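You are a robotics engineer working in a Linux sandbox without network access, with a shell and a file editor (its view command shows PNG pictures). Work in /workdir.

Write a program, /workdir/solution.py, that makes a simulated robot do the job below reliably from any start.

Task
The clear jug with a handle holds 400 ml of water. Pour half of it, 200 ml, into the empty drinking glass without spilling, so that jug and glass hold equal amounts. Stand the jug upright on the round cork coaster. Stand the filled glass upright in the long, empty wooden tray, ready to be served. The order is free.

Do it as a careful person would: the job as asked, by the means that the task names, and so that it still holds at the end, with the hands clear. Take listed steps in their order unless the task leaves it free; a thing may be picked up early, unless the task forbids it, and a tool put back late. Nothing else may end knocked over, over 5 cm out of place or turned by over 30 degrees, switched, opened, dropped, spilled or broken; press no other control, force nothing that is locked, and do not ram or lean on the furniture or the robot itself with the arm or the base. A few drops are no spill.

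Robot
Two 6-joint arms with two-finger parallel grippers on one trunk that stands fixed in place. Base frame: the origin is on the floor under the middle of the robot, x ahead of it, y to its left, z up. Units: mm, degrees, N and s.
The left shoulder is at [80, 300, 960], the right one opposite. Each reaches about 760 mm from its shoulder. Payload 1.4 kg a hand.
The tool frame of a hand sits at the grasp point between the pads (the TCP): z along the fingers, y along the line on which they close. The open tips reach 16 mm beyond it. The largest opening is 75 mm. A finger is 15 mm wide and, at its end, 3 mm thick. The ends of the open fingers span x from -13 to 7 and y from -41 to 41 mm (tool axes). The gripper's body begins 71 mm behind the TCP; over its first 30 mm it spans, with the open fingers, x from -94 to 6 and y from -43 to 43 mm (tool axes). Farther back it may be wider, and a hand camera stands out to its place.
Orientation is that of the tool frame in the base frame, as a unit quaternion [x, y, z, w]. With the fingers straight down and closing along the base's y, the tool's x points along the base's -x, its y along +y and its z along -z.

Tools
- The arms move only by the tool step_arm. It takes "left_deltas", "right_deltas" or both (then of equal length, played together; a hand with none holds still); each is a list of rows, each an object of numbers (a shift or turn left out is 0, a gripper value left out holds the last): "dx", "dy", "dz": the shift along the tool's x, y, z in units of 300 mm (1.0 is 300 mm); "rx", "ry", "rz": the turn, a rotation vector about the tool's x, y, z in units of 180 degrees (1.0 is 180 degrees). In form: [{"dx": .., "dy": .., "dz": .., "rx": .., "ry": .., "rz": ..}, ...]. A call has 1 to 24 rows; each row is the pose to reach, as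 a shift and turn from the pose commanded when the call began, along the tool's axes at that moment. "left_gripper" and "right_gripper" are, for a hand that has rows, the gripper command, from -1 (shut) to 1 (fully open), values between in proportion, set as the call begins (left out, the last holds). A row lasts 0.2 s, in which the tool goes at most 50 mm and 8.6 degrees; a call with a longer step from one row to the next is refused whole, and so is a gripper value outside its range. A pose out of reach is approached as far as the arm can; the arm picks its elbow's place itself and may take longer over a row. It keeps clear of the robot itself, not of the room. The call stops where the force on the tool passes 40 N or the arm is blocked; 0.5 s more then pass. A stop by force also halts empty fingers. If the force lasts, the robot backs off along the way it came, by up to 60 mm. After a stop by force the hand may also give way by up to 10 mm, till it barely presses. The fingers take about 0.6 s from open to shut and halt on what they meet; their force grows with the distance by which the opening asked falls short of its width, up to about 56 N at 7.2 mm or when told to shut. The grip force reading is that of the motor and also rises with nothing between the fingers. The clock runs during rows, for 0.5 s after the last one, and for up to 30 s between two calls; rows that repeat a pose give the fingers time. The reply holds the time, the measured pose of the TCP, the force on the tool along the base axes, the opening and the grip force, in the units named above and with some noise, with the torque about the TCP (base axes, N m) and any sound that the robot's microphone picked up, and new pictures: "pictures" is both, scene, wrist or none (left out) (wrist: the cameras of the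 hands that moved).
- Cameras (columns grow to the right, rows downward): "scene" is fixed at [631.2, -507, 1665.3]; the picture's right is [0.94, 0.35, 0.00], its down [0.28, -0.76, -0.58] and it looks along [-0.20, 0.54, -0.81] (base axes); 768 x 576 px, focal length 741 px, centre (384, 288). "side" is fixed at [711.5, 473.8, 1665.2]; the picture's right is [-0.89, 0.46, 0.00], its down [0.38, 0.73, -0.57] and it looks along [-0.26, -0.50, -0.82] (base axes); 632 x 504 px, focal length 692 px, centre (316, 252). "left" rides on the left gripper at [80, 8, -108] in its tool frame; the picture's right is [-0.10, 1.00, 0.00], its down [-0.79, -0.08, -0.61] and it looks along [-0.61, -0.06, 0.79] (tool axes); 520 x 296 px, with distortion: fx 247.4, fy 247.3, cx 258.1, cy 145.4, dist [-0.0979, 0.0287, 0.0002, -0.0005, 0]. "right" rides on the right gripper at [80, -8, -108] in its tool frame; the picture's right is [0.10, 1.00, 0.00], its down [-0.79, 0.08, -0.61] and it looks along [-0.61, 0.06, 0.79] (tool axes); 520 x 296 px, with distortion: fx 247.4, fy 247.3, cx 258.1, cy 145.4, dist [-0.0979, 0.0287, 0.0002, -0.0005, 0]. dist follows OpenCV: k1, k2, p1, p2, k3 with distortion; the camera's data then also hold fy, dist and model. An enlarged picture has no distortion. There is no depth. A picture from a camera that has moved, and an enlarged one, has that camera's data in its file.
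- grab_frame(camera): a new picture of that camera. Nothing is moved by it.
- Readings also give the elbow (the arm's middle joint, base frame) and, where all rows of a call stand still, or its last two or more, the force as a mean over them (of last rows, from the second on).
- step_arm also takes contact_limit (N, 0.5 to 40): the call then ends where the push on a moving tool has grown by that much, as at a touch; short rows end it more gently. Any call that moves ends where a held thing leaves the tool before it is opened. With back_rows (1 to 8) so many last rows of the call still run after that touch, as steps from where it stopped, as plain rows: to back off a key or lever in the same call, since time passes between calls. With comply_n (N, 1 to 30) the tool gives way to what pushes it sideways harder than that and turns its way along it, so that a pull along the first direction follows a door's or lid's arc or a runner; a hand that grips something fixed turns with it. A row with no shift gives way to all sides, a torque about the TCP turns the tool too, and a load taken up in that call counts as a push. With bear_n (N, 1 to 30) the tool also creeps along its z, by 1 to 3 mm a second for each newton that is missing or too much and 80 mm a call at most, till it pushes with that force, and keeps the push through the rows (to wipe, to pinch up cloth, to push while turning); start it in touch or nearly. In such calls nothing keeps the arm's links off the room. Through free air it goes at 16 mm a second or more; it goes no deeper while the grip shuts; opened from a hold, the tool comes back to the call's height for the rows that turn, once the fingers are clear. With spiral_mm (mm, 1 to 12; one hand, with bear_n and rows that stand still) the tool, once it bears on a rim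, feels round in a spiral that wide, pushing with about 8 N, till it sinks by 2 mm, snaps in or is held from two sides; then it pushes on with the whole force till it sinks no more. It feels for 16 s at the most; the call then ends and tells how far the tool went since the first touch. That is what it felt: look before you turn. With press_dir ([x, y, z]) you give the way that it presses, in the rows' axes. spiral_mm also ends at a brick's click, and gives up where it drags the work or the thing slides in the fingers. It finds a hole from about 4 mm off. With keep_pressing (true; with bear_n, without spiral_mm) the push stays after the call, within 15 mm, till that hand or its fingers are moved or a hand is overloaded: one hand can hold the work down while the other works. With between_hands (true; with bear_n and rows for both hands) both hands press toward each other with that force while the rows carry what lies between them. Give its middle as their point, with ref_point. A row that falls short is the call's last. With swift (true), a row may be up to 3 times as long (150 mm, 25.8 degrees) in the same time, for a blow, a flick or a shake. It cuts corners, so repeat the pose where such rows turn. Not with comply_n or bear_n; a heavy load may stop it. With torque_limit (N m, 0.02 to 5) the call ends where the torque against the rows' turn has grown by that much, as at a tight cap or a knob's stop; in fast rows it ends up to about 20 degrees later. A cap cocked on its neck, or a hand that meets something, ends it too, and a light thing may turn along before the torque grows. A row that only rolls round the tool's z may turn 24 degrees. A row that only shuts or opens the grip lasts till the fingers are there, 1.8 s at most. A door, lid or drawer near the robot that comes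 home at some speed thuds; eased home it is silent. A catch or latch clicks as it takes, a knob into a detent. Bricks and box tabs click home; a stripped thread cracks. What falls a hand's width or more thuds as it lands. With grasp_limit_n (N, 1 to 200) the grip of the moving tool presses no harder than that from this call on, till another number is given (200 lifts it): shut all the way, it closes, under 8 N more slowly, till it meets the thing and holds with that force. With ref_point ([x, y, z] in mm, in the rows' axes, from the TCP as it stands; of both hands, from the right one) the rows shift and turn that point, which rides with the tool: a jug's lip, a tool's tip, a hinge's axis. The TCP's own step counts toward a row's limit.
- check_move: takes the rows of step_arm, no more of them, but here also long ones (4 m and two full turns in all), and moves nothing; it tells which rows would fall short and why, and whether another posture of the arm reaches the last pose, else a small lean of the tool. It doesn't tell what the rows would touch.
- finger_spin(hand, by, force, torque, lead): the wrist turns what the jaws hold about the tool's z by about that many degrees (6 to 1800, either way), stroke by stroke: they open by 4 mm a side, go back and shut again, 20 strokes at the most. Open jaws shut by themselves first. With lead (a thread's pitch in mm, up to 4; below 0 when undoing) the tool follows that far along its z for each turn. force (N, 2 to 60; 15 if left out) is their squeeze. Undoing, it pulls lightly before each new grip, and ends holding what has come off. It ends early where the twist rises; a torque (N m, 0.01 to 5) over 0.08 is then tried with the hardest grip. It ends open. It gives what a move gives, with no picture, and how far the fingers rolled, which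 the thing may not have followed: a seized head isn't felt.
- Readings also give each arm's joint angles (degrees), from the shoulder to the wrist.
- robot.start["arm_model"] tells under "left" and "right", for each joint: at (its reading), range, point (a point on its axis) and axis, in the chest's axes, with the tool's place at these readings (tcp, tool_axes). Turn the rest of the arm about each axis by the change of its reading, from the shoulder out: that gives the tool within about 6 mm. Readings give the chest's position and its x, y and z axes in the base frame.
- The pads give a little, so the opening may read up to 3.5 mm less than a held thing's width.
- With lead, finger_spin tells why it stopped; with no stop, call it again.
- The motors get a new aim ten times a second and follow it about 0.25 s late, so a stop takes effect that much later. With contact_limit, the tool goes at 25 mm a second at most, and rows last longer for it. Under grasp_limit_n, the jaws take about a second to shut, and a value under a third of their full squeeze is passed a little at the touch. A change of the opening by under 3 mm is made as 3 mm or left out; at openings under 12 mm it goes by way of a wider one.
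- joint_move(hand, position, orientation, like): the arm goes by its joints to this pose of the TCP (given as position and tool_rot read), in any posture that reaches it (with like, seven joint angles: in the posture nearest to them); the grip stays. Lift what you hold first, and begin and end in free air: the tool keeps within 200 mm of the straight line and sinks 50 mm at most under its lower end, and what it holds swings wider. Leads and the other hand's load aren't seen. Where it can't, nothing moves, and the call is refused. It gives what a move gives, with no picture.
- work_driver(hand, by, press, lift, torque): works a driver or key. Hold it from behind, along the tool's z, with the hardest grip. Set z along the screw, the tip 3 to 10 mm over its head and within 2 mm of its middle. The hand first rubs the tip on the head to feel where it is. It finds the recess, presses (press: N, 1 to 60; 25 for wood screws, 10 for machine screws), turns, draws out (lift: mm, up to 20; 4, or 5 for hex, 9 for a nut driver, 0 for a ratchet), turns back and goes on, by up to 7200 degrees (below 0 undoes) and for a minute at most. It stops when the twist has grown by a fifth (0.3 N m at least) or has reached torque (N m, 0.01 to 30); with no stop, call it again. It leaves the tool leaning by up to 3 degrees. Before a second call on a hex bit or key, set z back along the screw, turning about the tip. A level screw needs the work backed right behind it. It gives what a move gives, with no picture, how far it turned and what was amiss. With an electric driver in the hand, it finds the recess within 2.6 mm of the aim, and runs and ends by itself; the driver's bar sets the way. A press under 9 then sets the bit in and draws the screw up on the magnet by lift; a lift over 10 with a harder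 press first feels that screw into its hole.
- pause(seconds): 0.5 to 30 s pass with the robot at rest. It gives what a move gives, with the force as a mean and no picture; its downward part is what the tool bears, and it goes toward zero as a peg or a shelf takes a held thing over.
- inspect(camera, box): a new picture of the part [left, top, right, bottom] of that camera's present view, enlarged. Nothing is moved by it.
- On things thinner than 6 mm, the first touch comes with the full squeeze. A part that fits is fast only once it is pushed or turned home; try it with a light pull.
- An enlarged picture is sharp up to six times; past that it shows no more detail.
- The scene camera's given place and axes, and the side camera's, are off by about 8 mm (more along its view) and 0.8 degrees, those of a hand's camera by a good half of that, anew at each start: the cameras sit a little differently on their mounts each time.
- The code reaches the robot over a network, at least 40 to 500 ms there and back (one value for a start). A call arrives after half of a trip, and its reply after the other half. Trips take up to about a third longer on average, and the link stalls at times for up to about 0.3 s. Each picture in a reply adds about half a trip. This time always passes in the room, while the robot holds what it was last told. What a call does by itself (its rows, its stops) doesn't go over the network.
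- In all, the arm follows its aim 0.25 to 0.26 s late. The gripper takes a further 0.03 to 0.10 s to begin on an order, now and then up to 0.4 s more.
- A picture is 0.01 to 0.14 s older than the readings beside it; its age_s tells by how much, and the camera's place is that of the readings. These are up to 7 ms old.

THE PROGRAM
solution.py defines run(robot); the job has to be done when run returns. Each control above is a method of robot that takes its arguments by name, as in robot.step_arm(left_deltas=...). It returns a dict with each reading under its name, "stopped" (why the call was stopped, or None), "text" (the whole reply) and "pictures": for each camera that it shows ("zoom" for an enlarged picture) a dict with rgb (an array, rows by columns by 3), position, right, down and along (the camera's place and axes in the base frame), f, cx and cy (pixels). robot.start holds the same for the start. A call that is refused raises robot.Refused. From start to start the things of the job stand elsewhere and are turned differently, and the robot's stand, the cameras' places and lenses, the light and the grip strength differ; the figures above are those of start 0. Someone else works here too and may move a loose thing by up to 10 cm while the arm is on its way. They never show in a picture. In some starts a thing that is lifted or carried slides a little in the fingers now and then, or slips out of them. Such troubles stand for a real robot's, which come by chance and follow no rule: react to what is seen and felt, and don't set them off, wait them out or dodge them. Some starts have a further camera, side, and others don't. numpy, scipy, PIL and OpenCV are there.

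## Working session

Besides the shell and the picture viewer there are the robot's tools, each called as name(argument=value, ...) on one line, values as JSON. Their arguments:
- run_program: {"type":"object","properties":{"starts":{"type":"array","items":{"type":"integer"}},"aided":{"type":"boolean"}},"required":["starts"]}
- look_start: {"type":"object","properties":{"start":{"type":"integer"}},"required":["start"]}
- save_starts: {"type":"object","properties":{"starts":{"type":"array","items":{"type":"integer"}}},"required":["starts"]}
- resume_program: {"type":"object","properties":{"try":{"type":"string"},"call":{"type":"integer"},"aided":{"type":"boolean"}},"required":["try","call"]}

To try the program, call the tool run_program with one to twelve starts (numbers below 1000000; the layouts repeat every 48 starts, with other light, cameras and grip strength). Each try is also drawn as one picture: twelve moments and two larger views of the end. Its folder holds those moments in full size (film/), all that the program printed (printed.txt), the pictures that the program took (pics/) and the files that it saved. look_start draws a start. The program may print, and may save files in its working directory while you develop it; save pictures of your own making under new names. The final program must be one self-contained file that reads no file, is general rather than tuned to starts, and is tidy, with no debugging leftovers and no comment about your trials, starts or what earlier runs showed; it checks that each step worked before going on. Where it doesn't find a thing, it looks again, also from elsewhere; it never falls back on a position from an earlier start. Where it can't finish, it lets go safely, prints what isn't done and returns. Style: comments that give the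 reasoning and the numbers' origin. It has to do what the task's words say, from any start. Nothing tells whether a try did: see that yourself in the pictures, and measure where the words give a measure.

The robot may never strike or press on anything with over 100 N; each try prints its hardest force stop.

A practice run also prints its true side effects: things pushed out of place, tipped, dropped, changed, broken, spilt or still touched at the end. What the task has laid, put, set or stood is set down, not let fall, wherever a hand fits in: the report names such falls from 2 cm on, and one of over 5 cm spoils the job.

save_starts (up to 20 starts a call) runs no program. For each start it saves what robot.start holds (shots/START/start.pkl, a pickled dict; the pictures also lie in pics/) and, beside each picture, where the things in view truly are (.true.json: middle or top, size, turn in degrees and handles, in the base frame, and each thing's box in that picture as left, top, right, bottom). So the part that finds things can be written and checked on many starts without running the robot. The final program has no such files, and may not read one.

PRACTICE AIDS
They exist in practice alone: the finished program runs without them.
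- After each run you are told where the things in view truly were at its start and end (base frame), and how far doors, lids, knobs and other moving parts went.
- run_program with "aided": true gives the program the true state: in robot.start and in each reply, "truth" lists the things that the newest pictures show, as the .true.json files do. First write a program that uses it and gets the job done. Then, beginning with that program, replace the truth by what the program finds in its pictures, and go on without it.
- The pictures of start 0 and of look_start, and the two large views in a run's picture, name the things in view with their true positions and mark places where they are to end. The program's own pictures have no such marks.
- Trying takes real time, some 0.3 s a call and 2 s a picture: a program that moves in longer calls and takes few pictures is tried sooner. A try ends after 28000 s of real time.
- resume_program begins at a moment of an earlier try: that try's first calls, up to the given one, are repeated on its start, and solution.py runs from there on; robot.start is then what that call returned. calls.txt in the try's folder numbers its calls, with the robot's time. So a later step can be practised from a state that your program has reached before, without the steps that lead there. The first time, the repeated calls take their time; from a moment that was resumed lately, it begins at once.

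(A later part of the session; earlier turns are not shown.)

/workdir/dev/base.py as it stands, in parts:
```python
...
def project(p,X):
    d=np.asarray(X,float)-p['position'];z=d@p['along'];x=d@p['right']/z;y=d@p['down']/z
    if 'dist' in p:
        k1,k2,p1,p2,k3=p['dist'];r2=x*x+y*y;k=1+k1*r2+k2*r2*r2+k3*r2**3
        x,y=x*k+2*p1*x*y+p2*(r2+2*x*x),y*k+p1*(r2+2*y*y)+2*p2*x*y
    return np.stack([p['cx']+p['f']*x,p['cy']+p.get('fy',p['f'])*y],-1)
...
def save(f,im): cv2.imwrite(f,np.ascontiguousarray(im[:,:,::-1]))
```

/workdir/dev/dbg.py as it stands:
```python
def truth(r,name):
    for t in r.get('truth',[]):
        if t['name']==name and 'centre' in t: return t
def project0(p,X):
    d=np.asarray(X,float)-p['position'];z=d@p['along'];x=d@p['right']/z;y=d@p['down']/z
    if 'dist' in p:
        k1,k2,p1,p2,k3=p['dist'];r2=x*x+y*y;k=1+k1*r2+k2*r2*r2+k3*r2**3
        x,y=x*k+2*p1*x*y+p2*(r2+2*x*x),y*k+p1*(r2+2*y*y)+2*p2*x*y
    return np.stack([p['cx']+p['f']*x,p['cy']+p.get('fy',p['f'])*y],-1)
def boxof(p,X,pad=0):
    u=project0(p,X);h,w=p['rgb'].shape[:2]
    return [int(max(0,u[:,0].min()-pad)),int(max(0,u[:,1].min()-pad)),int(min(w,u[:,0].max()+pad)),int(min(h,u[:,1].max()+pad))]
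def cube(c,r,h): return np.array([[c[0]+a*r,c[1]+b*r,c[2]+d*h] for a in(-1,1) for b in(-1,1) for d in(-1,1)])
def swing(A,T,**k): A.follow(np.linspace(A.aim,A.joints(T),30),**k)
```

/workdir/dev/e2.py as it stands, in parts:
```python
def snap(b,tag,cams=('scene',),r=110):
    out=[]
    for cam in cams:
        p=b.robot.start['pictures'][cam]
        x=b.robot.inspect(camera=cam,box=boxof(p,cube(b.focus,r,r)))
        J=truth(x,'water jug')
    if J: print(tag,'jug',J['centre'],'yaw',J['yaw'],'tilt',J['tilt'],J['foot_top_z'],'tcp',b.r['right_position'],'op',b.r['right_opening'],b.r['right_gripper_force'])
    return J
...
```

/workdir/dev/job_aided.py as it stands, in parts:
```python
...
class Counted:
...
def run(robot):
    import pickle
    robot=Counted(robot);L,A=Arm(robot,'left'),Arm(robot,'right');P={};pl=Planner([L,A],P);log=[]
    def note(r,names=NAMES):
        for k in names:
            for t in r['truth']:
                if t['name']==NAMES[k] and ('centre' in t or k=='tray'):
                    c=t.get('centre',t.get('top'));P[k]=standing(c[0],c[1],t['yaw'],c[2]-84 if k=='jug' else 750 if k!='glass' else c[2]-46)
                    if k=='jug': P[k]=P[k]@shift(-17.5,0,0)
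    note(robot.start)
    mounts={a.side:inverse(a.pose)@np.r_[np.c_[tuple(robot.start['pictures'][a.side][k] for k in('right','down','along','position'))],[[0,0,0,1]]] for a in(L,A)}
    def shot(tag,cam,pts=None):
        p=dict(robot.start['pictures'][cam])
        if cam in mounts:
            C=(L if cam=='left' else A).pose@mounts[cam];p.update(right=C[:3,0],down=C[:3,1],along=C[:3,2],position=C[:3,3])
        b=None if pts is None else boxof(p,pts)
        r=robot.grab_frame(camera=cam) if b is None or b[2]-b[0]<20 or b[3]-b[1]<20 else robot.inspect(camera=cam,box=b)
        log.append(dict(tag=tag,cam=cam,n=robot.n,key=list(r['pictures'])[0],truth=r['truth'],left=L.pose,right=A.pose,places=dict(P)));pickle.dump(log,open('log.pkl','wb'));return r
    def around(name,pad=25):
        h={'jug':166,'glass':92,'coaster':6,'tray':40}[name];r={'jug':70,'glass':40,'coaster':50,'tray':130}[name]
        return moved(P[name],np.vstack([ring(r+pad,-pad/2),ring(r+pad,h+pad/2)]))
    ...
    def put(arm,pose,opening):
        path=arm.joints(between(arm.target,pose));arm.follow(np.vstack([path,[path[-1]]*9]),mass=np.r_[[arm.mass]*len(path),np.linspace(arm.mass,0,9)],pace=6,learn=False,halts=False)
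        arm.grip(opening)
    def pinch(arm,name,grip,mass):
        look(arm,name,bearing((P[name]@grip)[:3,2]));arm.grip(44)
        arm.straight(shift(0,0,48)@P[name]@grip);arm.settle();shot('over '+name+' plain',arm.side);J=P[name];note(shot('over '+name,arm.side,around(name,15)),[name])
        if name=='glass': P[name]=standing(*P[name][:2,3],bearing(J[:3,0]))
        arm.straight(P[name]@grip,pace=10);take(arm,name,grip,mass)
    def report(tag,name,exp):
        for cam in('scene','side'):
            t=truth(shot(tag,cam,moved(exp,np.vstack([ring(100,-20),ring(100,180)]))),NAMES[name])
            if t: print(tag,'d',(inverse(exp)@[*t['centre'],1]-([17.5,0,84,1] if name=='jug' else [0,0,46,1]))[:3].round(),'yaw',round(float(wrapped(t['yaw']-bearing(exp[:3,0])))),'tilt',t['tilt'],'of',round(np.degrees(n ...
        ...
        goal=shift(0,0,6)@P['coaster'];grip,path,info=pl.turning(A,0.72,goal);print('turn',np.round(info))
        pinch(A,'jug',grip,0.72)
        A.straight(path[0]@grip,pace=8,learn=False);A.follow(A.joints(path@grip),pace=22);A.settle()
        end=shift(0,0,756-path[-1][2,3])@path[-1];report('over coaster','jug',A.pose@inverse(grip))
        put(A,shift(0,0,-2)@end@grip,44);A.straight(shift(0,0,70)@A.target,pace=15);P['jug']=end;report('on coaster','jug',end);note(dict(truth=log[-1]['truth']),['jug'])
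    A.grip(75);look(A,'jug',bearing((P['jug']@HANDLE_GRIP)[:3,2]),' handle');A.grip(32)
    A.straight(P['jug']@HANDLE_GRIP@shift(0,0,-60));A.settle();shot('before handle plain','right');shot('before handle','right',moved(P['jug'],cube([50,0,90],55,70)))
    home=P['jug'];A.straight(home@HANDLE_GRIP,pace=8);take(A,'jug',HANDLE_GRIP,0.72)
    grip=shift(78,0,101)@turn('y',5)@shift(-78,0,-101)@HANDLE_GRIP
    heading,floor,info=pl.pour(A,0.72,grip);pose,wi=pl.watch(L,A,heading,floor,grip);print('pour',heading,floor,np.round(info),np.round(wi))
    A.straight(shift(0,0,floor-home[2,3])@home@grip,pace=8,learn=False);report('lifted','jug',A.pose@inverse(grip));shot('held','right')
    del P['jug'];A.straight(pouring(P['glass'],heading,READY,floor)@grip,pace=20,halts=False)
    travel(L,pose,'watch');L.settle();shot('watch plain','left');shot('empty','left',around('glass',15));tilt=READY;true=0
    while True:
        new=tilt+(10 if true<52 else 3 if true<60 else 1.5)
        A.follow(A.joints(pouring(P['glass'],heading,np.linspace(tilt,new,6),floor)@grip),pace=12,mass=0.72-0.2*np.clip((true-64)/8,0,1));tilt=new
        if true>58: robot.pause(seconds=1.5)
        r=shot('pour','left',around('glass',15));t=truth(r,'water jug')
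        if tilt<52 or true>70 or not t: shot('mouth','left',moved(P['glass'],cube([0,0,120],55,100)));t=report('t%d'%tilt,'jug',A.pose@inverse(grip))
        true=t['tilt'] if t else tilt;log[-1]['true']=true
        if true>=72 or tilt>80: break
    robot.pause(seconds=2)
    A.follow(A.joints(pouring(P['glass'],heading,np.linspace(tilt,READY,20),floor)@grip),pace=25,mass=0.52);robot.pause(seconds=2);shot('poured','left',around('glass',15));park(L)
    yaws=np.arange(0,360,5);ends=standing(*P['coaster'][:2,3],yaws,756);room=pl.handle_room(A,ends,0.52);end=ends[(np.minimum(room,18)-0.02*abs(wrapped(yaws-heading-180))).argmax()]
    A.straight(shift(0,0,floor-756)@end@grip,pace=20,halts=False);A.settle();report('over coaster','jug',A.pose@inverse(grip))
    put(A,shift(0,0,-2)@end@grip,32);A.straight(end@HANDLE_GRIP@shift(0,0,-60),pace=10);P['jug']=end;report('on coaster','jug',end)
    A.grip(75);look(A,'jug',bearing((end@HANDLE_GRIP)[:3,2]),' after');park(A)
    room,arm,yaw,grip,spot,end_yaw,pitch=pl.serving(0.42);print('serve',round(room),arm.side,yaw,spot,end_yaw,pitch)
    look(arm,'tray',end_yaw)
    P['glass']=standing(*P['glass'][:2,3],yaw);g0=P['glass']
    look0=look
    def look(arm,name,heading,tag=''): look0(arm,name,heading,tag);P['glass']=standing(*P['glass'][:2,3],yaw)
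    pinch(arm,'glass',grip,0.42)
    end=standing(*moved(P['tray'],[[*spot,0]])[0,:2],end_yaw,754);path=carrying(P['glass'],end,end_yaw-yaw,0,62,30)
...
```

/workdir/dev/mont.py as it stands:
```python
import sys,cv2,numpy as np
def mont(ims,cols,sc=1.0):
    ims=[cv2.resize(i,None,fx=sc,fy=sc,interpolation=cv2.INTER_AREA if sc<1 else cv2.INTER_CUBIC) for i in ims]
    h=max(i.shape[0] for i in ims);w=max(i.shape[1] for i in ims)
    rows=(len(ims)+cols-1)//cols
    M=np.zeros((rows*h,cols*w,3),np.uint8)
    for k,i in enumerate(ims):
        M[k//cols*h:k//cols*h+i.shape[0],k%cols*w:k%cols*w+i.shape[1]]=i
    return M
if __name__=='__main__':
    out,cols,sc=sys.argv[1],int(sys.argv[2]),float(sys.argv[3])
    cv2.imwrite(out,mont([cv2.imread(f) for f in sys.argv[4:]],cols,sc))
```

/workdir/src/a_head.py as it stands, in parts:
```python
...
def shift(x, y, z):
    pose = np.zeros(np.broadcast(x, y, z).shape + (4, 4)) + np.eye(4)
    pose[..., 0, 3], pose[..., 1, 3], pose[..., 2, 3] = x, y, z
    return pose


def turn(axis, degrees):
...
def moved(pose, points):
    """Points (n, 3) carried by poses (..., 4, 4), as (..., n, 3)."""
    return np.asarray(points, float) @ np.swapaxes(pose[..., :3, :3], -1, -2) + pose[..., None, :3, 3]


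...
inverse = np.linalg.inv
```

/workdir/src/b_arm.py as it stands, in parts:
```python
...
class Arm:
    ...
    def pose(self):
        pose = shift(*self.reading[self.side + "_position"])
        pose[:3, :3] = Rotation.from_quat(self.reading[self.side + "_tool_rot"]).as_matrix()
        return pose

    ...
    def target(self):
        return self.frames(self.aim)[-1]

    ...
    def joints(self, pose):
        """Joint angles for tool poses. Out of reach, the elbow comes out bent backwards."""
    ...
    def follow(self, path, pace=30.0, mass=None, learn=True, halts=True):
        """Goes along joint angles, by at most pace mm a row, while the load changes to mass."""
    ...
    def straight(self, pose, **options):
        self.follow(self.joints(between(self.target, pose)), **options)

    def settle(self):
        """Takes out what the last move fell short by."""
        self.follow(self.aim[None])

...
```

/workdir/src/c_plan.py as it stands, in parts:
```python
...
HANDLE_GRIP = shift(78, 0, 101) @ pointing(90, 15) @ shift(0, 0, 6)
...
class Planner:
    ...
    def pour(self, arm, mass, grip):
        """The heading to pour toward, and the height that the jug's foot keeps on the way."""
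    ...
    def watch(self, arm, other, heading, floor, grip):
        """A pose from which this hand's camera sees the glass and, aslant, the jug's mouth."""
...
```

View /workdir/view/m1.png

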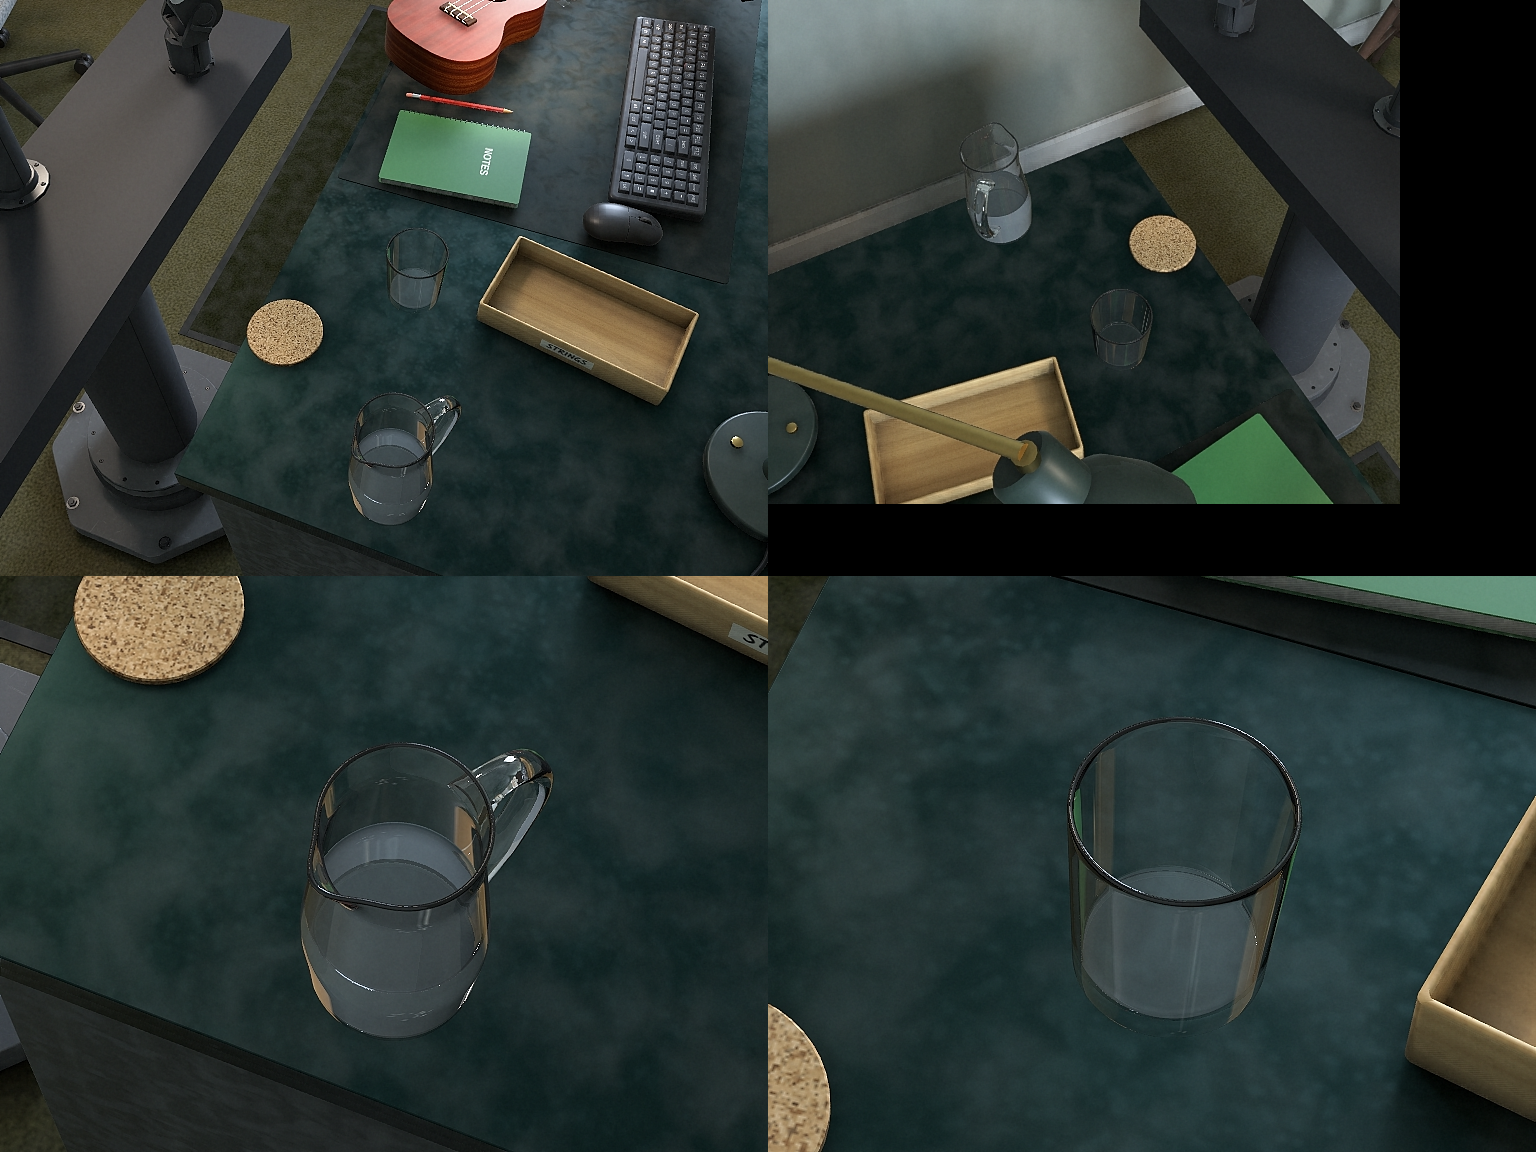

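```bash
cd /workdir; python3 - <<'E'
s=open('dev/job_aided.py').read()
s=s.replace("""        r=robot.grab_frame(camera=cam) if b is None or b[2]-b[0]<20 or b[3]-b[1]<20 else robot.inspect(camera=cam,box=b)
        log.append(dict(tag=tag,cam=cam,n=robot.n,key=list(r['pictures'])[0],truth=r['truth'],left=L.pose,right=A.pose,places=dict(P)));pickle.dump(log,open('log.pkl','wb'));return r
""","""        if b is None or b[2]-b[0]<20 or b[3]-b[1]<20: b=[0,0,p['rgb'].shape[1],p['rgb'].shape[0]]
        r=robot.inspect(camera=cam,box=b)
        log.append(dict(tag=tag,cam=cam,n=robot.n,pic=dict(r['pictures']['zoom']),truth=r['truth'],left=L.pose,right=A.pose,places=dict(P),expect=dict(E),opening=(L.opening,A.opening)));pickle.dump(log[-1],open('shot%03d.pkl'%len(log),'wb'));return r
""").replace("log=[]","log=[];E={}")
s=s.replace("""        arm.grip(opening)
""","""        q=arm.joints(arm.pose);print('put',(arm.pose[:3,3]-arm.target[:3,3]).round(),(q-arm.aim).round(),'order',arm.order.round())
        arm.aim=q;arm.bias=arm.bias*0;arm.follow(q[None],learn=False);arm.grip(opening);print('opened',(arm.joints(arm.pose)-q).round(1))
""")
s=s.replace("for cam in('scene','side'):\n            t=truth(shot(tag,cam,moved","E[name]=exp\n        for cam in cams:\n            t=truth(shot(tag,cam,moved")
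s=s.replace("for cam in('scene','side'):","for cam in cams:").replace("note(robot.start)","note(robot.start);cams=[c for c in('scene','side') if c in robot.start['pictures']]")
s=s.replace("""    grip=shift(78,0,101)@turn('y',5)@shift(-78,0,-101)@HANDLE_GRIP
    heading,floor,info=pl.pour(A,0.72,grip);pose,wi=pl.watch(L,A,heading,floor,grip);print('pour',heading,floor,np.round(info),np.round(wi))
    A.straight(shift(0,0,floor-home[2,3])@home@grip,pace=8,learn=False);report('lifted','jug',A.pose@inverse(grip));shot('held','right')
""","""    def regrip(tag,grip):
        exp=A.pose@inverse(grip);t=report(tag,'jug',exp);t=truth(shot('held '+tag,'right'),'water jug') or t
        d=inverse(exp)@[*t['centre'],1];J=shift(*t['centre'])@turn('z',t['yaw'])@turn('y',t['tilt']*np.sign(d[2]-84+60*-exp[2,0]))@shift(-17.5,0,-84)
        return inverse(J)@A.pose
    grip=HANDLE_GRIP;A.straight(shift(0,0,30)@home@grip,pace=8,learn=False);grip=regrip('lifted',grip)
    heading,floor,info=pl.pour(A,0.72,grip);pose,wi=pl.watch(L,A,heading,floor,grip);print('pour',heading,floor,np.round(info),np.round(wi))
    A.straight(shift(0,0,floor-home[2,3])@home@grip,pace=8,learn=False)
""")
s=s.replace("""        r=shot('pour','left',around('glass',15));t=truth(r,'water jug')
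        if tilt<52 or true>70 or not t: shot('mouth','left',moved(P['glass'],cube([0,0,120],55,100)));t=report('t%d'%tilt,'jug',A.pose@inverse(grip))
""","""        E['jug']=A.pose@inverse(grip);r=shot('pour','left',around('glass',15));t=truth(r,'water jug')
        if true<58 or true>70 or not t: t=truth(shot('mouth','left',moved(P['glass'],cube([0,0,110],45,105))),'water jug') or t
        if 50<true<58 or not t: t=report('t%d'%tilt,'jug',A.pose@inverse(grip))
""").replace("(10 if true<52 else 3 if true<60 else 1.5)","(10 if true<48 else 4 if true<58 else 2)").replace("log[-1]['true']=true","")
s=s.replace("A.settle();report('over coaster','jug',A.pose@inverse(grip))\n    put(A,shift(0,0,-2)@end@grip,32);A.straight(end@HANDLE_GRIP@shift(0,0,-60),pace=10)","A.settle();grip=regrip('back',grip);A.straight(shift(0,0,15)@end@grip,pace=10)\n    put(A,shift(0,0,-2)@end@grip,32);shot('released','right');report('released','jug',end);A.straight(A.target@shift(0,0,-60),pace=10);A.straight(shift(0,0,90)@A.target@turn('y',15))")
s=s.replace("    for cam in cams:\n        for k in('jug','glass'): shot('zoom '+k,cam,around(k,40))","    for k in('jug','glass'): shot('zoom '+k,cams[0],around(k,40))")
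s=s.replace("shot('over '+name+' plain',arm.side);","")
open('dev/job_aided.py','w').write(s)
E
cat src/a_head.py src/b_arm.py src/c_plan.py dev/dbg.py dev/job_aided.py > solution.py; python3 -c "import solution"
```

```text
(no output)
```

run_program(starts=[1,2,3,4], aided=true)

```text
start 1: the program ran to its end; ended at 209 s after 145 calls; force stops 0; side effects: none; picture: runs/022_start1/film.png
truly, at the start (base frame, mm): water jug middle [595.0, -160.0, 834.0], turned -49.0 degrees; tumbler middle [400.0, 184.0, 796.0], turned 71.0 degrees; coaster top [300.0, -35.0, 756.0], turned 60.0 degrees; string tray top [614.0, 83.0, 754.0], turned 4.0 degrees; practice notebook middle [420.0, 350.0, 758.0], turned -84.0 degrees; pencil middle [390.0, 465.0, 756.0], turned 7.0 degrees; computer mouse middle [680.0, 295.0, 771.0], turned -80.0 degrees; coaster middle [300.0, -35.0, 753.0], turned 60.0 degrees; string tray middle [614.0, 83.0, 770.0], turned 4.0 degrees; desk lamp arm middle [627.0, 355.0, 1181.0], turned to 0.1 degrees (shut -25.0, open 30.0); mahogany ukulele middle [427.0, 770.0, 789.0], turned -26.0 degrees; desk pad middle [544.0, 654.0, 751.0], turned -90.0 degrees; keyboard middle [705.0, 565.0, 765.0], turned -86.0 degrees
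truly, at the end (base frame, mm): water jug middle [305.0, -56.0, 840.0], turned -11.0 degrees; tumbler middle [629.0, 81.0, 800.0], turned 52.0 degrees; coaster top [303.0, -34.0, 756.0], turned 59.0 degrees; string tray top [614.0, 83.0, 754.0], turned 4.0 degrees; pencil middle [390.0, 465.0, 756.0], turned 7.0 degrees; mahogany ukulele middle [427.0, 770.0, 789.0], turned -26.0 degrees; practice notebook middle [420.0, 350.0, 758.0], turned -84.0 degrees; mahogany ukulele g string middle [416.0, 784.0, 818.0], slid to 0.0 (shut 0.0, open 3.0); mahogany ukulele c string middle [426.0, 779.0, 818.0], slid to 0.0 (shut 0.0, open 3.0); mahogany ukulele e string middle [436.0, 774.0, 818.0], slid to 0.0 (shut 0.0, open 3.0); mahogany ukulele a string middle [446.0, 769.0, 818.0], slid to 0.0 (shut 0.0, open 3.0); desk pad middle [544.0, 654.0, 751.0], turned -90.0 degrees; felt pick middle [301.0, 871.0, 754.0], turned -90.0 degrees
truly, parts that move: desk lamp arm turns from -25 (shut) to 30 (open) degrees: 0.1 at the start, 0.1 to 0.1 on the way, 0.1 at the end; mahogany ukulele c string slides from 0 (shut) to 3 (open) mm: 0 at the start, 0 to 0 on the way, 0 at the end; mahogany ukulele e string slides from 0 (shut) to 3 (open) mm: 0 at the start, 0 to 0 on the way, 0 at the end; mahogany ukulele a string slides from 0 (shut) to 3 (open) mm: 0 at the start, 0 to 0 on the way, 0 at the end; mahogany ukulele g string slides from 0 (shut) to 3 (open) mm: 0 at the start, 0 to 0 on the way, 0 at the end; desk lamp button slides from 0 (shut) to 3 (open) mm: -0 at the start, -0 to -0 on the way, -0 at the end
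turn [21. 20. 45. 30.  0.]
took jug 7.8
over coaster d [ 7. -4. -5.] yaw 6 tilt 7 of 1
put [-2. -0. 10.] [ 0.  2. -1.  1. -0. -0.] order [ 61.  84. 105.  58. -46.  76.]
opened [-0.1  0.1  0.   0.2  0.1  0.2]
on coaster d [19. -7.  0.] yaw 6 tilt 0 of 0
took jug 15.5
lifted d [-0.  4. -9.] yaw 4 tilt 5 of 1
pour 102 792.0 [17. 27.] [ 19. -10.  50. 225.  80.]
t58 d [-2. -4. -2.] yaw 0 tilt 57 of 58
t62 d [-2. -4. -2.] yaw 0 tilt 61 of 62
back d [ 0. -2. -3.] yaw 0 tilt 13 of 0
put [3. 1. 4.] [-0. -0. -1. -1.  1.  0.] order [ 17.  63. 131. -44.  52.   0.]
opened [ 0.1  0.   0.   0.1  0.9 -0. ]
released d [  2. -21.   2.] yaw 29 tilt 9 of 0
on coaster d [ -6. -18.   0.] yaw 9 tilt 0 of 0
serve 28 left -20 (np.int64(0), np.int64(0)) -40 42
took glass 6.8
over tray d [ 4.  5. -7.] yaw 92 tilt 6 of 0
put [ 5. -1.  9.] [ 0.  0. -1.  1. -0.  0.] order [-14.  36.  55.  26. -19.  18.]
opened [ 0.2  0.1 -0.   0.1 -0.  -0.1]
in tray d [13.  8.  0.] yaw 92 tilt 0 of 0

start 2: the program ran to its end; ended at 200 s after 144 calls; force stops 0; side effects: none; picture: runs/022_start2/film.png
truly, at the start (base frame, mm): water jug middle [540.0, -184.0, 834.0], turned 28.0 degrees; tumbler middle [433.0, 23.0, 796.0], turned 120.0 degrees; coaster top [360.0, -156.0, 756.0], turned 60.0 degrees; string tray top [700.0, 49.0, 754.0], turned 109.0 degrees; practice notebook middle [470.0, 300.0, 758.0], turned -84.0 degrees; pencil middle [440.0, 415.0, 756.0], turned 7.0 degrees; coaster middle [360.0, -156.0, 753.0], turned 60.0 degrees; mahogany ukulele middle [477.0, 720.0, 789.0], turned -26.0 degrees; computer mouse middle [730.0, 245.0, 771.0], turned -80.0 degrees; desk pad middle [594.0, 604.0, 751.0], turned -90.0 degrees; desk lamp arm middle [677.0, 305.0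, 1181.0], turned to 0.1 degrees (shut -25.0, open 30.0); string tray middle [700.0, 49.0, 770.0], turned 109.0 degrees; keyboard middle [755.0, 515.0, 765.0], turned -86.0 degrees
truly, at the end (base frame, mm): water jug middle [387.0, -171.0, 840.0], turned -31.0 degrees; tumbler middle [698.0, 53.0, 800.0], turned 124.0 degrees; coaster top [359.0, -154.0, 756.0], turned 61.0 degrees; string tray top [700.0, 49.0, 754.0], turned 109.0 degrees; mahogany ukulele middle [477.0, 720.0, 789.0], turned -26.0 degrees; pencil middle [440.0, 415.0, 756.0], turned 7.0 degrees; mahogany ukulele g string middle [466.0, 734.0, 818.0], slid to 0.0 (shut 0.0, open 3.0); mahogany ukulele c string middle [476.0, 729.0, 818.0], slid to 0.0 (shut 0.0, open 3.0); mahogany ukulele e string middle [486.0, 724.0, 818.0], slid to 0.0 (shut 0.0, open 3.0); mahogany ukulele a string middle [496.0, 719.0, 818.0], slid to 0.0 (shut 0.0, open 3.0); practice notebook middle [470.0, 300.0, 758.0], turned -84.0 degrees; felt pick middle [351.0, 821.0, 754.0], turned -90.0 degrees
truly, parts that move: desk lamp arm turns from -25 (shut) to 30 (open) degrees: 0.1 at the start, 0.1 to 1.3 on the way, 1.3 at the end; mahogany ukulele g string slides from 0 (shut) to 3 (open) mm: 0 at the start, 0 to 0 on the way, 0 at the end; mahogany ukulele c string slides from 0 (shut) to 3 (open) mm: 0 at the start, 0 to 0 on the way, 0 at the end; mahogany ukulele e string slides from 0 (shut) to 3 (open) mm: 0 at the start, 0 to 0 on the way, 0 at the end; mahogany ukulele a string slides from 0 (shut) to 3 (open) mm: 0 at the start, 0 to 0 on the way, 0 at the end; desk lamp button slides from 0 (shut) to 3 (open) mm: -0 at the start, -0 to -0 on the way, -0 at the end; top desk drawer unit drawer slides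 from 0 (shut) to 455 (open) mm: 0 at the start, 0 to 0 on the way, 0 at the end
turn [ 30.  21.  70. -60.   0.]
took jug 4.6
over coaster d [3. 2. 3.] yaw 8 tilt 1 of 0
put [-3. -1. -2.] [ 0.  0.  1. -0.  0.  1.] order [ 31.  74.  87.  67. -19.  61.]
opened [-0.1 -0.   0.1 -0.   0.1  0. ]
on coaster d [-1. -0.  0.] yaw 8 tilt 0 of 0
took jug 14.6
lifted d [-6.  5.  1.] yaw -4 tilt 6 of 1
pour 93 792.0 [20. 17.] [ 21. -20.  50. 225.  80.]
t54 d [ 3.  1. -0.] yaw 0 tilt 55 of 54
t58 d [ 4.  1. -1.] yaw 0 tilt 60 of 58
back d [-0. -1.  1.] yaw 0 tilt 6 of 0
put [3. 2. 8.] [-0.  0. -0. -2.  1.  2.] order [ -2.  73. 136. -36.  55. -36.]
opened [-0.3 -0.   0.  -0.  -0.5  0.4]
released d [11.  6.  2.] yaw 5 tilt 3 of 0
on coaster d [13.  3.  0.] yaw 4 tilt 0 of 0
serve 16 left -40 (np.int64(12), np.int64(0)) -40 35
took glass 7.6
over tray d [-2. -3. -4.] yaw 166 tilt 6 of 1
put [ 2. -1.  7.] [ 0.  1.  0. -0. -0.  0.] order [-20.  25.  39.  23. -16.  11.]
opened [-0.2 -0.  -0.3  0.2  0.1  0. ]
in tray d [ 6. -4.  0.] yaw 164 tilt 0 of 0

start 3: the program ran to its end; ended at 244 s after 148 calls; force stops 0; side effects: none; picture: runs/022_start3/film.png
truly, at the start (base frame, mm): water jug middle [531.0, -263.0, 834.0], turned 153.0 degrees; tumbler middle [577.0, -17.0, 796.0], turned -154.0 degrees; coaster top [353.0, -153.0, 756.0], turned 131.0 degrees; string tray top [756.0, -71.0, 754.0], turned -92.0 degrees; pencil middle [440.0, 365.0, 756.0], turned 7.0 degrees; practice notebook middle [470.0, 250.0, 758.0], turned -84.0 degrees; coaster middle [353.0, -153.0, 753.0], turned 131.0 degrees; mahogany ukulele middle [477.0, 670.0, 789.0], turned -26.0 degrees; desk pad middle [594.0, 554.0, 751.0], turned -90.0 degrees; computer mouse middle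 [730.0, 195.0, 771.0], turned -80.0 degrees; mahogany ukulele a string middle [496.0, 669.0, 818.0], slid to 0.0 (shut 0.0, open 3.0); mahogany ukulele e string middle [486.0, 674.0, 818.0], slid to 0.0 (shut 0.0, open 3.0); mahogany ukulele c string middle [476.0, 679.0, 818.0], slid to 0.0 (shut 0.0, open 3.0); mahogany ukulele g string middle [466.0, 684.0, 818.0], slid to 0.0 (shut 0.0, open 3.0); desk lamp arm middle [677.0, 255.0, 1181.0], turned to 0.1 degrees (shut -25.0, open 30.0); keyboard middle [755.0, 465.0, 765.0], turned -86.0 degrees
truly, at the end (base frame, mm): water jug middle [364.0, -163.0, 840.0], turned -28.0 degrees; tumbler middle [764.0, -110.0, 800.0], turned -109.0 degrees; string tray top [756.0, -71.0, 754.0], turned -92.0 degrees; mahogany ukulele middle [477.0, 670.0, 789.0], turned -26.0 degrees; mahogany ukulele g string middle [466.0, 684.0, 818.0], slid to 0.0 (shut 0.0, open 3.0); mahogany ukulele c string middle [476.0, 679.0, 818.0], slid to 0.0 (shut 0.0, open 3.0); mahogany ukulele e string middle [486.0, 674.0, 818.0], slid to 0.0 (shut 0.0, open 3.0); mahogany ukulele a string middle [496.0, 669.0, 818.0], slid to 0.0 (shut 0.0, open 3.0); pencil middle [440.0, 365.0, 756.0], turned 7.0 degrees; felt pick middle [351.0, 771.0, 754.0], turned -90.0 degrees; peach-dot string sleeve middle [438.0, 802.0, 752.0], its own corners [[384.0, 843.0, 752.0], [399.0, 746.0, 752.0], [494.0, 760.0, 752.0], [477.0, 860.0, 752.0]], 100% lying open; torn plain string sleeve middle [398.0, 831.0, 752.0], its own corners [[346.0, 866.0, 752.0], [358.0, 783.0, 752.0], [440.0, 779.0, 752.0], [443.0, 886.0, 752.0]], 100% lying open; practice notebook middle [470.0, 250.0, 758.0], turned -84.0 degrees; desk pad middle [594.0, 554.0, 751.0], turned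 -90.0 degrees; green-dot string sleeve middle [534.0, 744.0, 752.0], its own corners [[522.0, 811.0, 752.0], [465.0, 730.0, 752.0], [547.0, 677.0, 752.0], [603.0, 756.0, 752.0]], 100% lying open
truly, parts that move: mahogany ukulele a string slides from 0 (shut) to 3 (open) mm: 0 at the start, 0 to 0 on the way, 0 at the end; mahogany ukulele e string slides from 0 (shut) to 3 (open) mm: 0 at the start, 0 to 0 on the way, 0 at the end; mahogany ukulele c string slides from 0 (shut) to 3 (open) mm: 0 at the start, 0 to 0 on the way, 0 at the end; mahogany ukulele g string slides from 0 (shut) to 3 (open) mm: 0 at the start, 0 to 0 on the way, 0 at the end; desk lamp arm turns from -25 (shut) to 30 (open) degrees: 0.1 at the start, 0.1 to 1 on the way, 1 at the end; desk lamp button slides from 0 (shut) to 3 (open) mm: -0 at the start, -0 to -0 on the way, -0 at the end
turn [ 19.  18.  55. 170.   0.]
took jug 5.9
over coaster d [ 3. -3.  4.] yaw 5 tilt 1 of 0
put [ 4. -1. -3.] [-0. -1. -1. -0. -1. -0.] order [ 16.  72.  88.  70.  35. -81.]
opened [ 0.  -0.1 -0.1  0.1 -0.1 -0.2]
on coaster d [ 5. -2.  0.] yaw 5 tilt 0 of 0
took jug 15.7
lifted d [ 1.  2. -2.] yaw 0 tilt 3 of 1
pour 75 792.0 [17. 25.] [ 18.  20.  45. 280. 100.]
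t54 d [-5.  6. -4.] yaw 2 tilt 55 of 54
t58 d [-5.  7. -4.] yaw 2 tilt 59 of 58
back d [0. 0. 1.] yaw 0 tilt 4 of 1
put [2. 0. 3.] [-0. -0. -0. -0.  1. -0.] order [ -4.  68. 135. -38.  58. -18.]
opened [ 0.  -0.  -0.1  0.2  0.5 -0.8]
released d [-3. -2.  0.] yaw 7 tilt 0 of 0
on coaster d [-3. -2.  0.] yaw 7 tilt 0 of 0
serve 11 right 0 (np.int64(48), np.int64(0)) 40 25
took glass 12.4
over tray d [-1.  2. -9.] yaw -151 tilt 7 of 1
put [ 6.  2. 11.] [-0. -0. -1. -1.  0. -0.] order [ 12.  16.  29.  16.  25. -12.]
opened [ 0.1  0.1  0.1 -0.5  0.1  0.1]
in tray d [13.  1.  0.] yaw -149 tilt 0 of 0

start 4: the program ran to its end; ended at 200 s after 144 calls; force stops 0; side effects: none; picture: runs/022_start4/film.png
truly, at the start (base frame, mm): water jug middle [661.0, -234.0, 834.0], turned 58.0 degrees; tumbler middle [527.0, 21.0, 796.0], turned -179.0 degrees; coaster top [402.0, -22.0, 756.0], turned 119.0 degrees; string tray top [734.0, 18.0, 754.0], turned -170.0 degrees; practice notebook middle [520.0, 300.0, 758.0], turned -84.0 degrees; pencil middle [490.0, 415.0, 756.0], turned 7.0 degrees; coaster middle [402.0, -22.0, 753.0], turned 119.0 degrees; mahogany ukulele middle [527.0, 720.0, 789.0], turned -26.0 degrees; computer mouse middle [780.0, 245.0, 771.0], turned -80.0 degrees; desk pad middle [644.0, 604.0, 751.0], turned -90.0 degrees; desk lamp arm middle [727.0, 305.0, 1181.0], turned to 0.1 degrees (shut -25.0, open 30.0)
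truly, at the end (base frame, mm): water jug middle [388.0, -34.0, 840.0], turned -79.0 degrees; tumbler middle [705.0, 13.0, 800.0], turned -131.0 degrees; coaster top [404.0, -22.0, 756.0], turned 120.0 degrees; string tray top [734.0, 18.0, 754.0], turned -170.0 degrees; mahogany ukulele middle [527.0, 720.0, 789.0], turned -26.0 degrees; pencil middle [490.0, 415.0, 756.0], turned 7.0 degrees; mahogany ukulele c string middle [526.0, 729.0, 818.0], slid to 0.0 (shut 0.0, open 3.0); practice notebook middle [520.0, 300.0, 758.0], turned -84.0 degrees
truly, parts that move: desk lamp arm turns from -25 (shut) to 30 (open) degrees: 0.1 at the start, 0.1 to 0.1 on the way, 0.1 at the end; mahogany ukulele c string slides from 0 (shut) to 3 (open) mm: 0 at the start, 0 to 0 on the way, 0 at the end; mahogany ukulele g string slides from 0 (shut) to 3 (open) mm: 0 at the start, 0 to 0 on the way, 0 at the end; mahogany ukulele e string slides from 0 (shut) to 3 (open) mm: 0 at the start, 0 to 0 on the way, 0 at the end; top desk drawer unit drawer slides from 0 (shut) to 455 (open) mm: 0 at the start, 0 to 0 on the way, 0 at the end; desk lamp button slides from 0 (shut) to 3 (open) mm: -0 at the start, -0 to -0 on the way, -0 at the end
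turn [ 10.  23.  45. -80.  70.]
took jug 9.2
over coaster d [ 10. -16.  11.] yaw -7 tilt 5 of 0
put [-1.  1. -6.] [ 0. -1.  0. -0.  0.  0.] order [ 51.  55.  66.  64. -44.  67.]
opened [-0.2  0.1  0.2 -0.1 -0.1  0. ]
on coaster d [ 11. -23.   0.] yaw -7 tilt 0 of 0
took jug 15.5
lifted d [ 12.   7. -13.] yaw -5 tilt 12 of 1
pour 78 792.0 [16. 30.] [ 17.  20.  50. 280.  80.]
t54 d [-13.   5.   3.] yaw 3 tilt 57 of 54
t58 d [-14.   5.   4.] yaw 4 tilt 61 of 58
back d [ 0.  7. -6.] yaw 0 tilt 9 of 0
put [-0.  3.  3.] [ 0.  0.  0. -1.  1. -0.] order [ 48.  64. 143. -63. -46.  35.]
opened [ 0.2 -0.1 -0.  -0.1  0.  -0.3]
released d [ -3. -12.   0.] yaw 21 tilt 0 of 0
on coaster d [ -3. -12.   0.] yaw 21 tilt 0 of 0
serve 13 left -100 (np.int64(36), np.int64(0)) -50 30
took glass 8.1
over tray d [ 2.  5. -3.] yaw -80 tilt 2 of 0
put [ 0. -2.  5.] [-0.  0. -1.  1.  0. -1.] order [-22.  20.  32.  22. -23.  15.]
opened [ 0.1 -0.1 -0.2 -0.1 -0.  -0.1]
in tray d [3. 6. 0.] yaw -81 tilt 0 of 0
```

```bash
cd /workdir; python3 - <<'E'
import json,glob,pickle,numpy as np
seen=set()
for s in (0,2,3,4):
  for f in glob.glob(f'shots/{s}/pics/*.true.json'):
    for t in json.load(open(f))['things']:
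      if 'lamp' in t['name'] and (s,t['name']) not in seen: seen.add((s,t['name']));print(s,t)
for r in ('022_start2','022_start3'):
  last=None
  for f in sorted(glob.glob(f'runs/{r}/shot*.pkl')):
    e=pickle.load(open(f,'rb'))
    for t in e['truth']:
      if t['name']=='desk lamp arm':
        k={a:b for a,b in t.items() if a not in('box','name','size')}
        if k!=last: print(r,e['n'],e['tag'],k,e['left'][:3,3].round())
        last=k
E
```

```text
0 {'name': 'desk lamp arm', 'centre': [677.0, 355.0, 1181.0], 'moves': 'turns', 'axis': [-0.78, -0.62, 0.0], 'pivot': [945.0, 10.0, 1110.0], 'now': 0.1, 'shut_open': [-25.0, 30.0], 'box': [0, 363, 409, 504]}
2 {'name': 'desk lamp arm', 'centre': [677.0, 305.0, 1181.0], 'moves': 'turns', 'axis': [-0.78, -0.62, 0.0], 'pivot': [945.0, -40.0, 1110.0], 'now': 0.1, 'shut_open': [-25.0, 30.0], 'box': [0, 339, 96, 485]}
3 {'name': 'desk lamp arm', 'centre': [677.0, 255.0, 1181.0], 'moves': 'turns', 'axis': [-0.78, -0.62, 0.0], 'pivot': [945.0, -90.0, 1110.0], 'now': 0.1, 'shut_open': [-25.0, 30.0], 'box': [0, 178, 50, 248]}
4 {'name': 'desk lamp arm', 'centre': [727.0, 305.0, 1181.0], 'moves': 'turns', 'axis': [-0.78, -0.62, 0.0], 'pivot': [995.0, -40.0, 1110.0], 'now': 0.1, 'shut_open': [-25.0, 30.0], 'box': [0, 321, 423, 504]}
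022_start2 56 watch plain {'centre': [677.0, 305.0, 1181.0], 'moves': 'turns', 'axis': [-0.78, -0.62, 0.0], 'pivot': [945.0, -40.0, 1110.0], 'now': 0.1, 'shut_open': [-25.0, 30.0]} [452. 116. 890.]
022_start2 114 look tray plain {'centre': [704.0, 328.0, 1172.0], 'moves': 'turns', 'axis': [-0.83, -0.56, 0.0], 'pivot': [946.0, -38.0, 1110.0], 'now': 1.3, 'shut_open': [-25.0, 30.0]} [614. 111. 878.]
022_start3 57 watch plain {'centre': [691.0, 268.0, 1174.0], 'moves': 'turns', 'axis': [-0.81, -0.59, 0.0], 'pivot': [947.0, -88.0, 1110.0], 'now': 1.0, 'shut_open': [-25.0, 30.0]} [559. 129. 923.]
```

```bash
cd /workdir; python3 - <<'E'
import sys;sys.path.insert(0,'dev')
from base import *
from mont import mont
ims=[]
for s in range(36):
  d=pickle.load(open(f'shots/{s}/start.pkl','rb'))
  for c in('scene','side'):
    if c not in d['pictures']: continue
    for t in json.load(open(f'shots/{s}/pics/000_{c}.true.json'))['things']:
      if t['name']=='desk lamp arm':
        p=d['pictures'][c];C=np.array(t['centre']);u=project(p,C);h,w=p['rgb'].shape[:2]
        if 40<u[0]<w-40 and 20<u[1]<h-60 and len(ims)<6:
          im=p['rgb'].copy();print(s,c,C,p['position'].round())
          for z,r,col in((0,5,(255,0,0)),(-60,60,(255,255,0)),(-120,75,(0,255,255))):
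            a=np.linspace(0,6.3,40);cv2.polylines(im,[project(p,C+np.c_[r*np.cos(a),r*np.sin(a),z+0*a]).astype(np.int32)],0,col)
          ims.append(im)
save('view/m1.png',mont(ims,3,0.65))
E
```

```text
1 scene [ 627.  355. 1181.] [ 894. -351. 1562.]
1 side [ 627.  355. 1181.] [ 943.  346. 1521.]
2 scene [ 677.  305. 1181.] [ 839. -347. 1654.]
3 scene [ 677.  255. 1181.] [ 913. -500. 1578.]
4 side [ 727.  305. 1181.] [ 828.  504. 1587.]
5 side [ 627.  355. 1181.] [ 952.  499. 1465.]
```

View /workdir/view/m1.png

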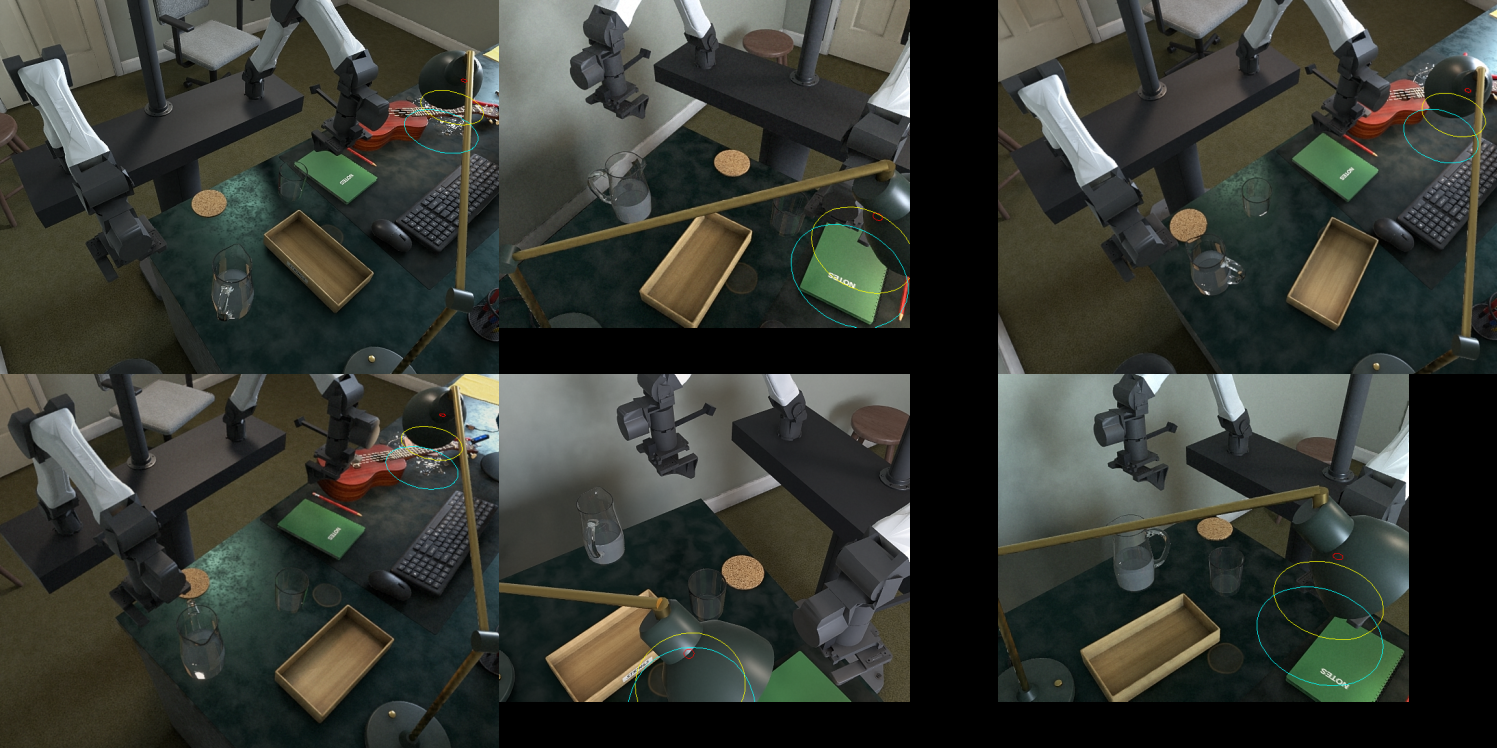

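```bash
cd /workdir; cat > dev/data.py <<'E'
import glob,pickle,re,cv2,numpy as np,sys
sys.path.insert(0,'/workdir/dev')
from mont import mont
def shots(run='*',tag='.*',cam='.*'):
    for r in sorted(glob.glob(f'/workdir/runs/{run}')):
        fs=sorted(glob.glob(r+'/shot*.pkl'))
        if not fs: continue
        try: idx=pickle.load(open(r+'/index.pkl','rb'));assert len(idx)==len(fs)
        except Exception:
            idx=[(lambda e:(e['tag'],e['cam']))(pickle.load(open(f,'rb'))) for f in fs];pickle.dump(idx,open(r+'/index.pkl','wb'))
        for f,(t,c) in zip(fs,idx):
            if re.fullmatch(tag,t) and re.fullmatch(cam,c):
                e=pickle.load(open(f,'rb'));e['run']=r.split('/')[-1];yield e
def upright(e,im=None,text=''):
    im=e['pic']['rgb'] if im is None else im
    if e['cam'] in('left','right'): im=im[::-1,::-1]
    im=np.ascontiguousarray(im[:,:,::-1]);cv2.putText(im,f"{e['run']} {e['n']} {e['tag']} {text}",(3,12),0,0.42,(0,255,255),1,cv2.LINE_AA);return im
if __name__=='__main__':
    run,tag,cam,cols,sc=sys.argv[1:6]
    cv2.imwrite('/workdir/view/m1.png',mont([upright(e) for e in shots(run,tag,cam)],int(cols),float(sc)))
E
python3 dev/data.py '022*' 'before handle plain|held lifted|held back|released' right 4 0.75
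```

```text
(no output)
```

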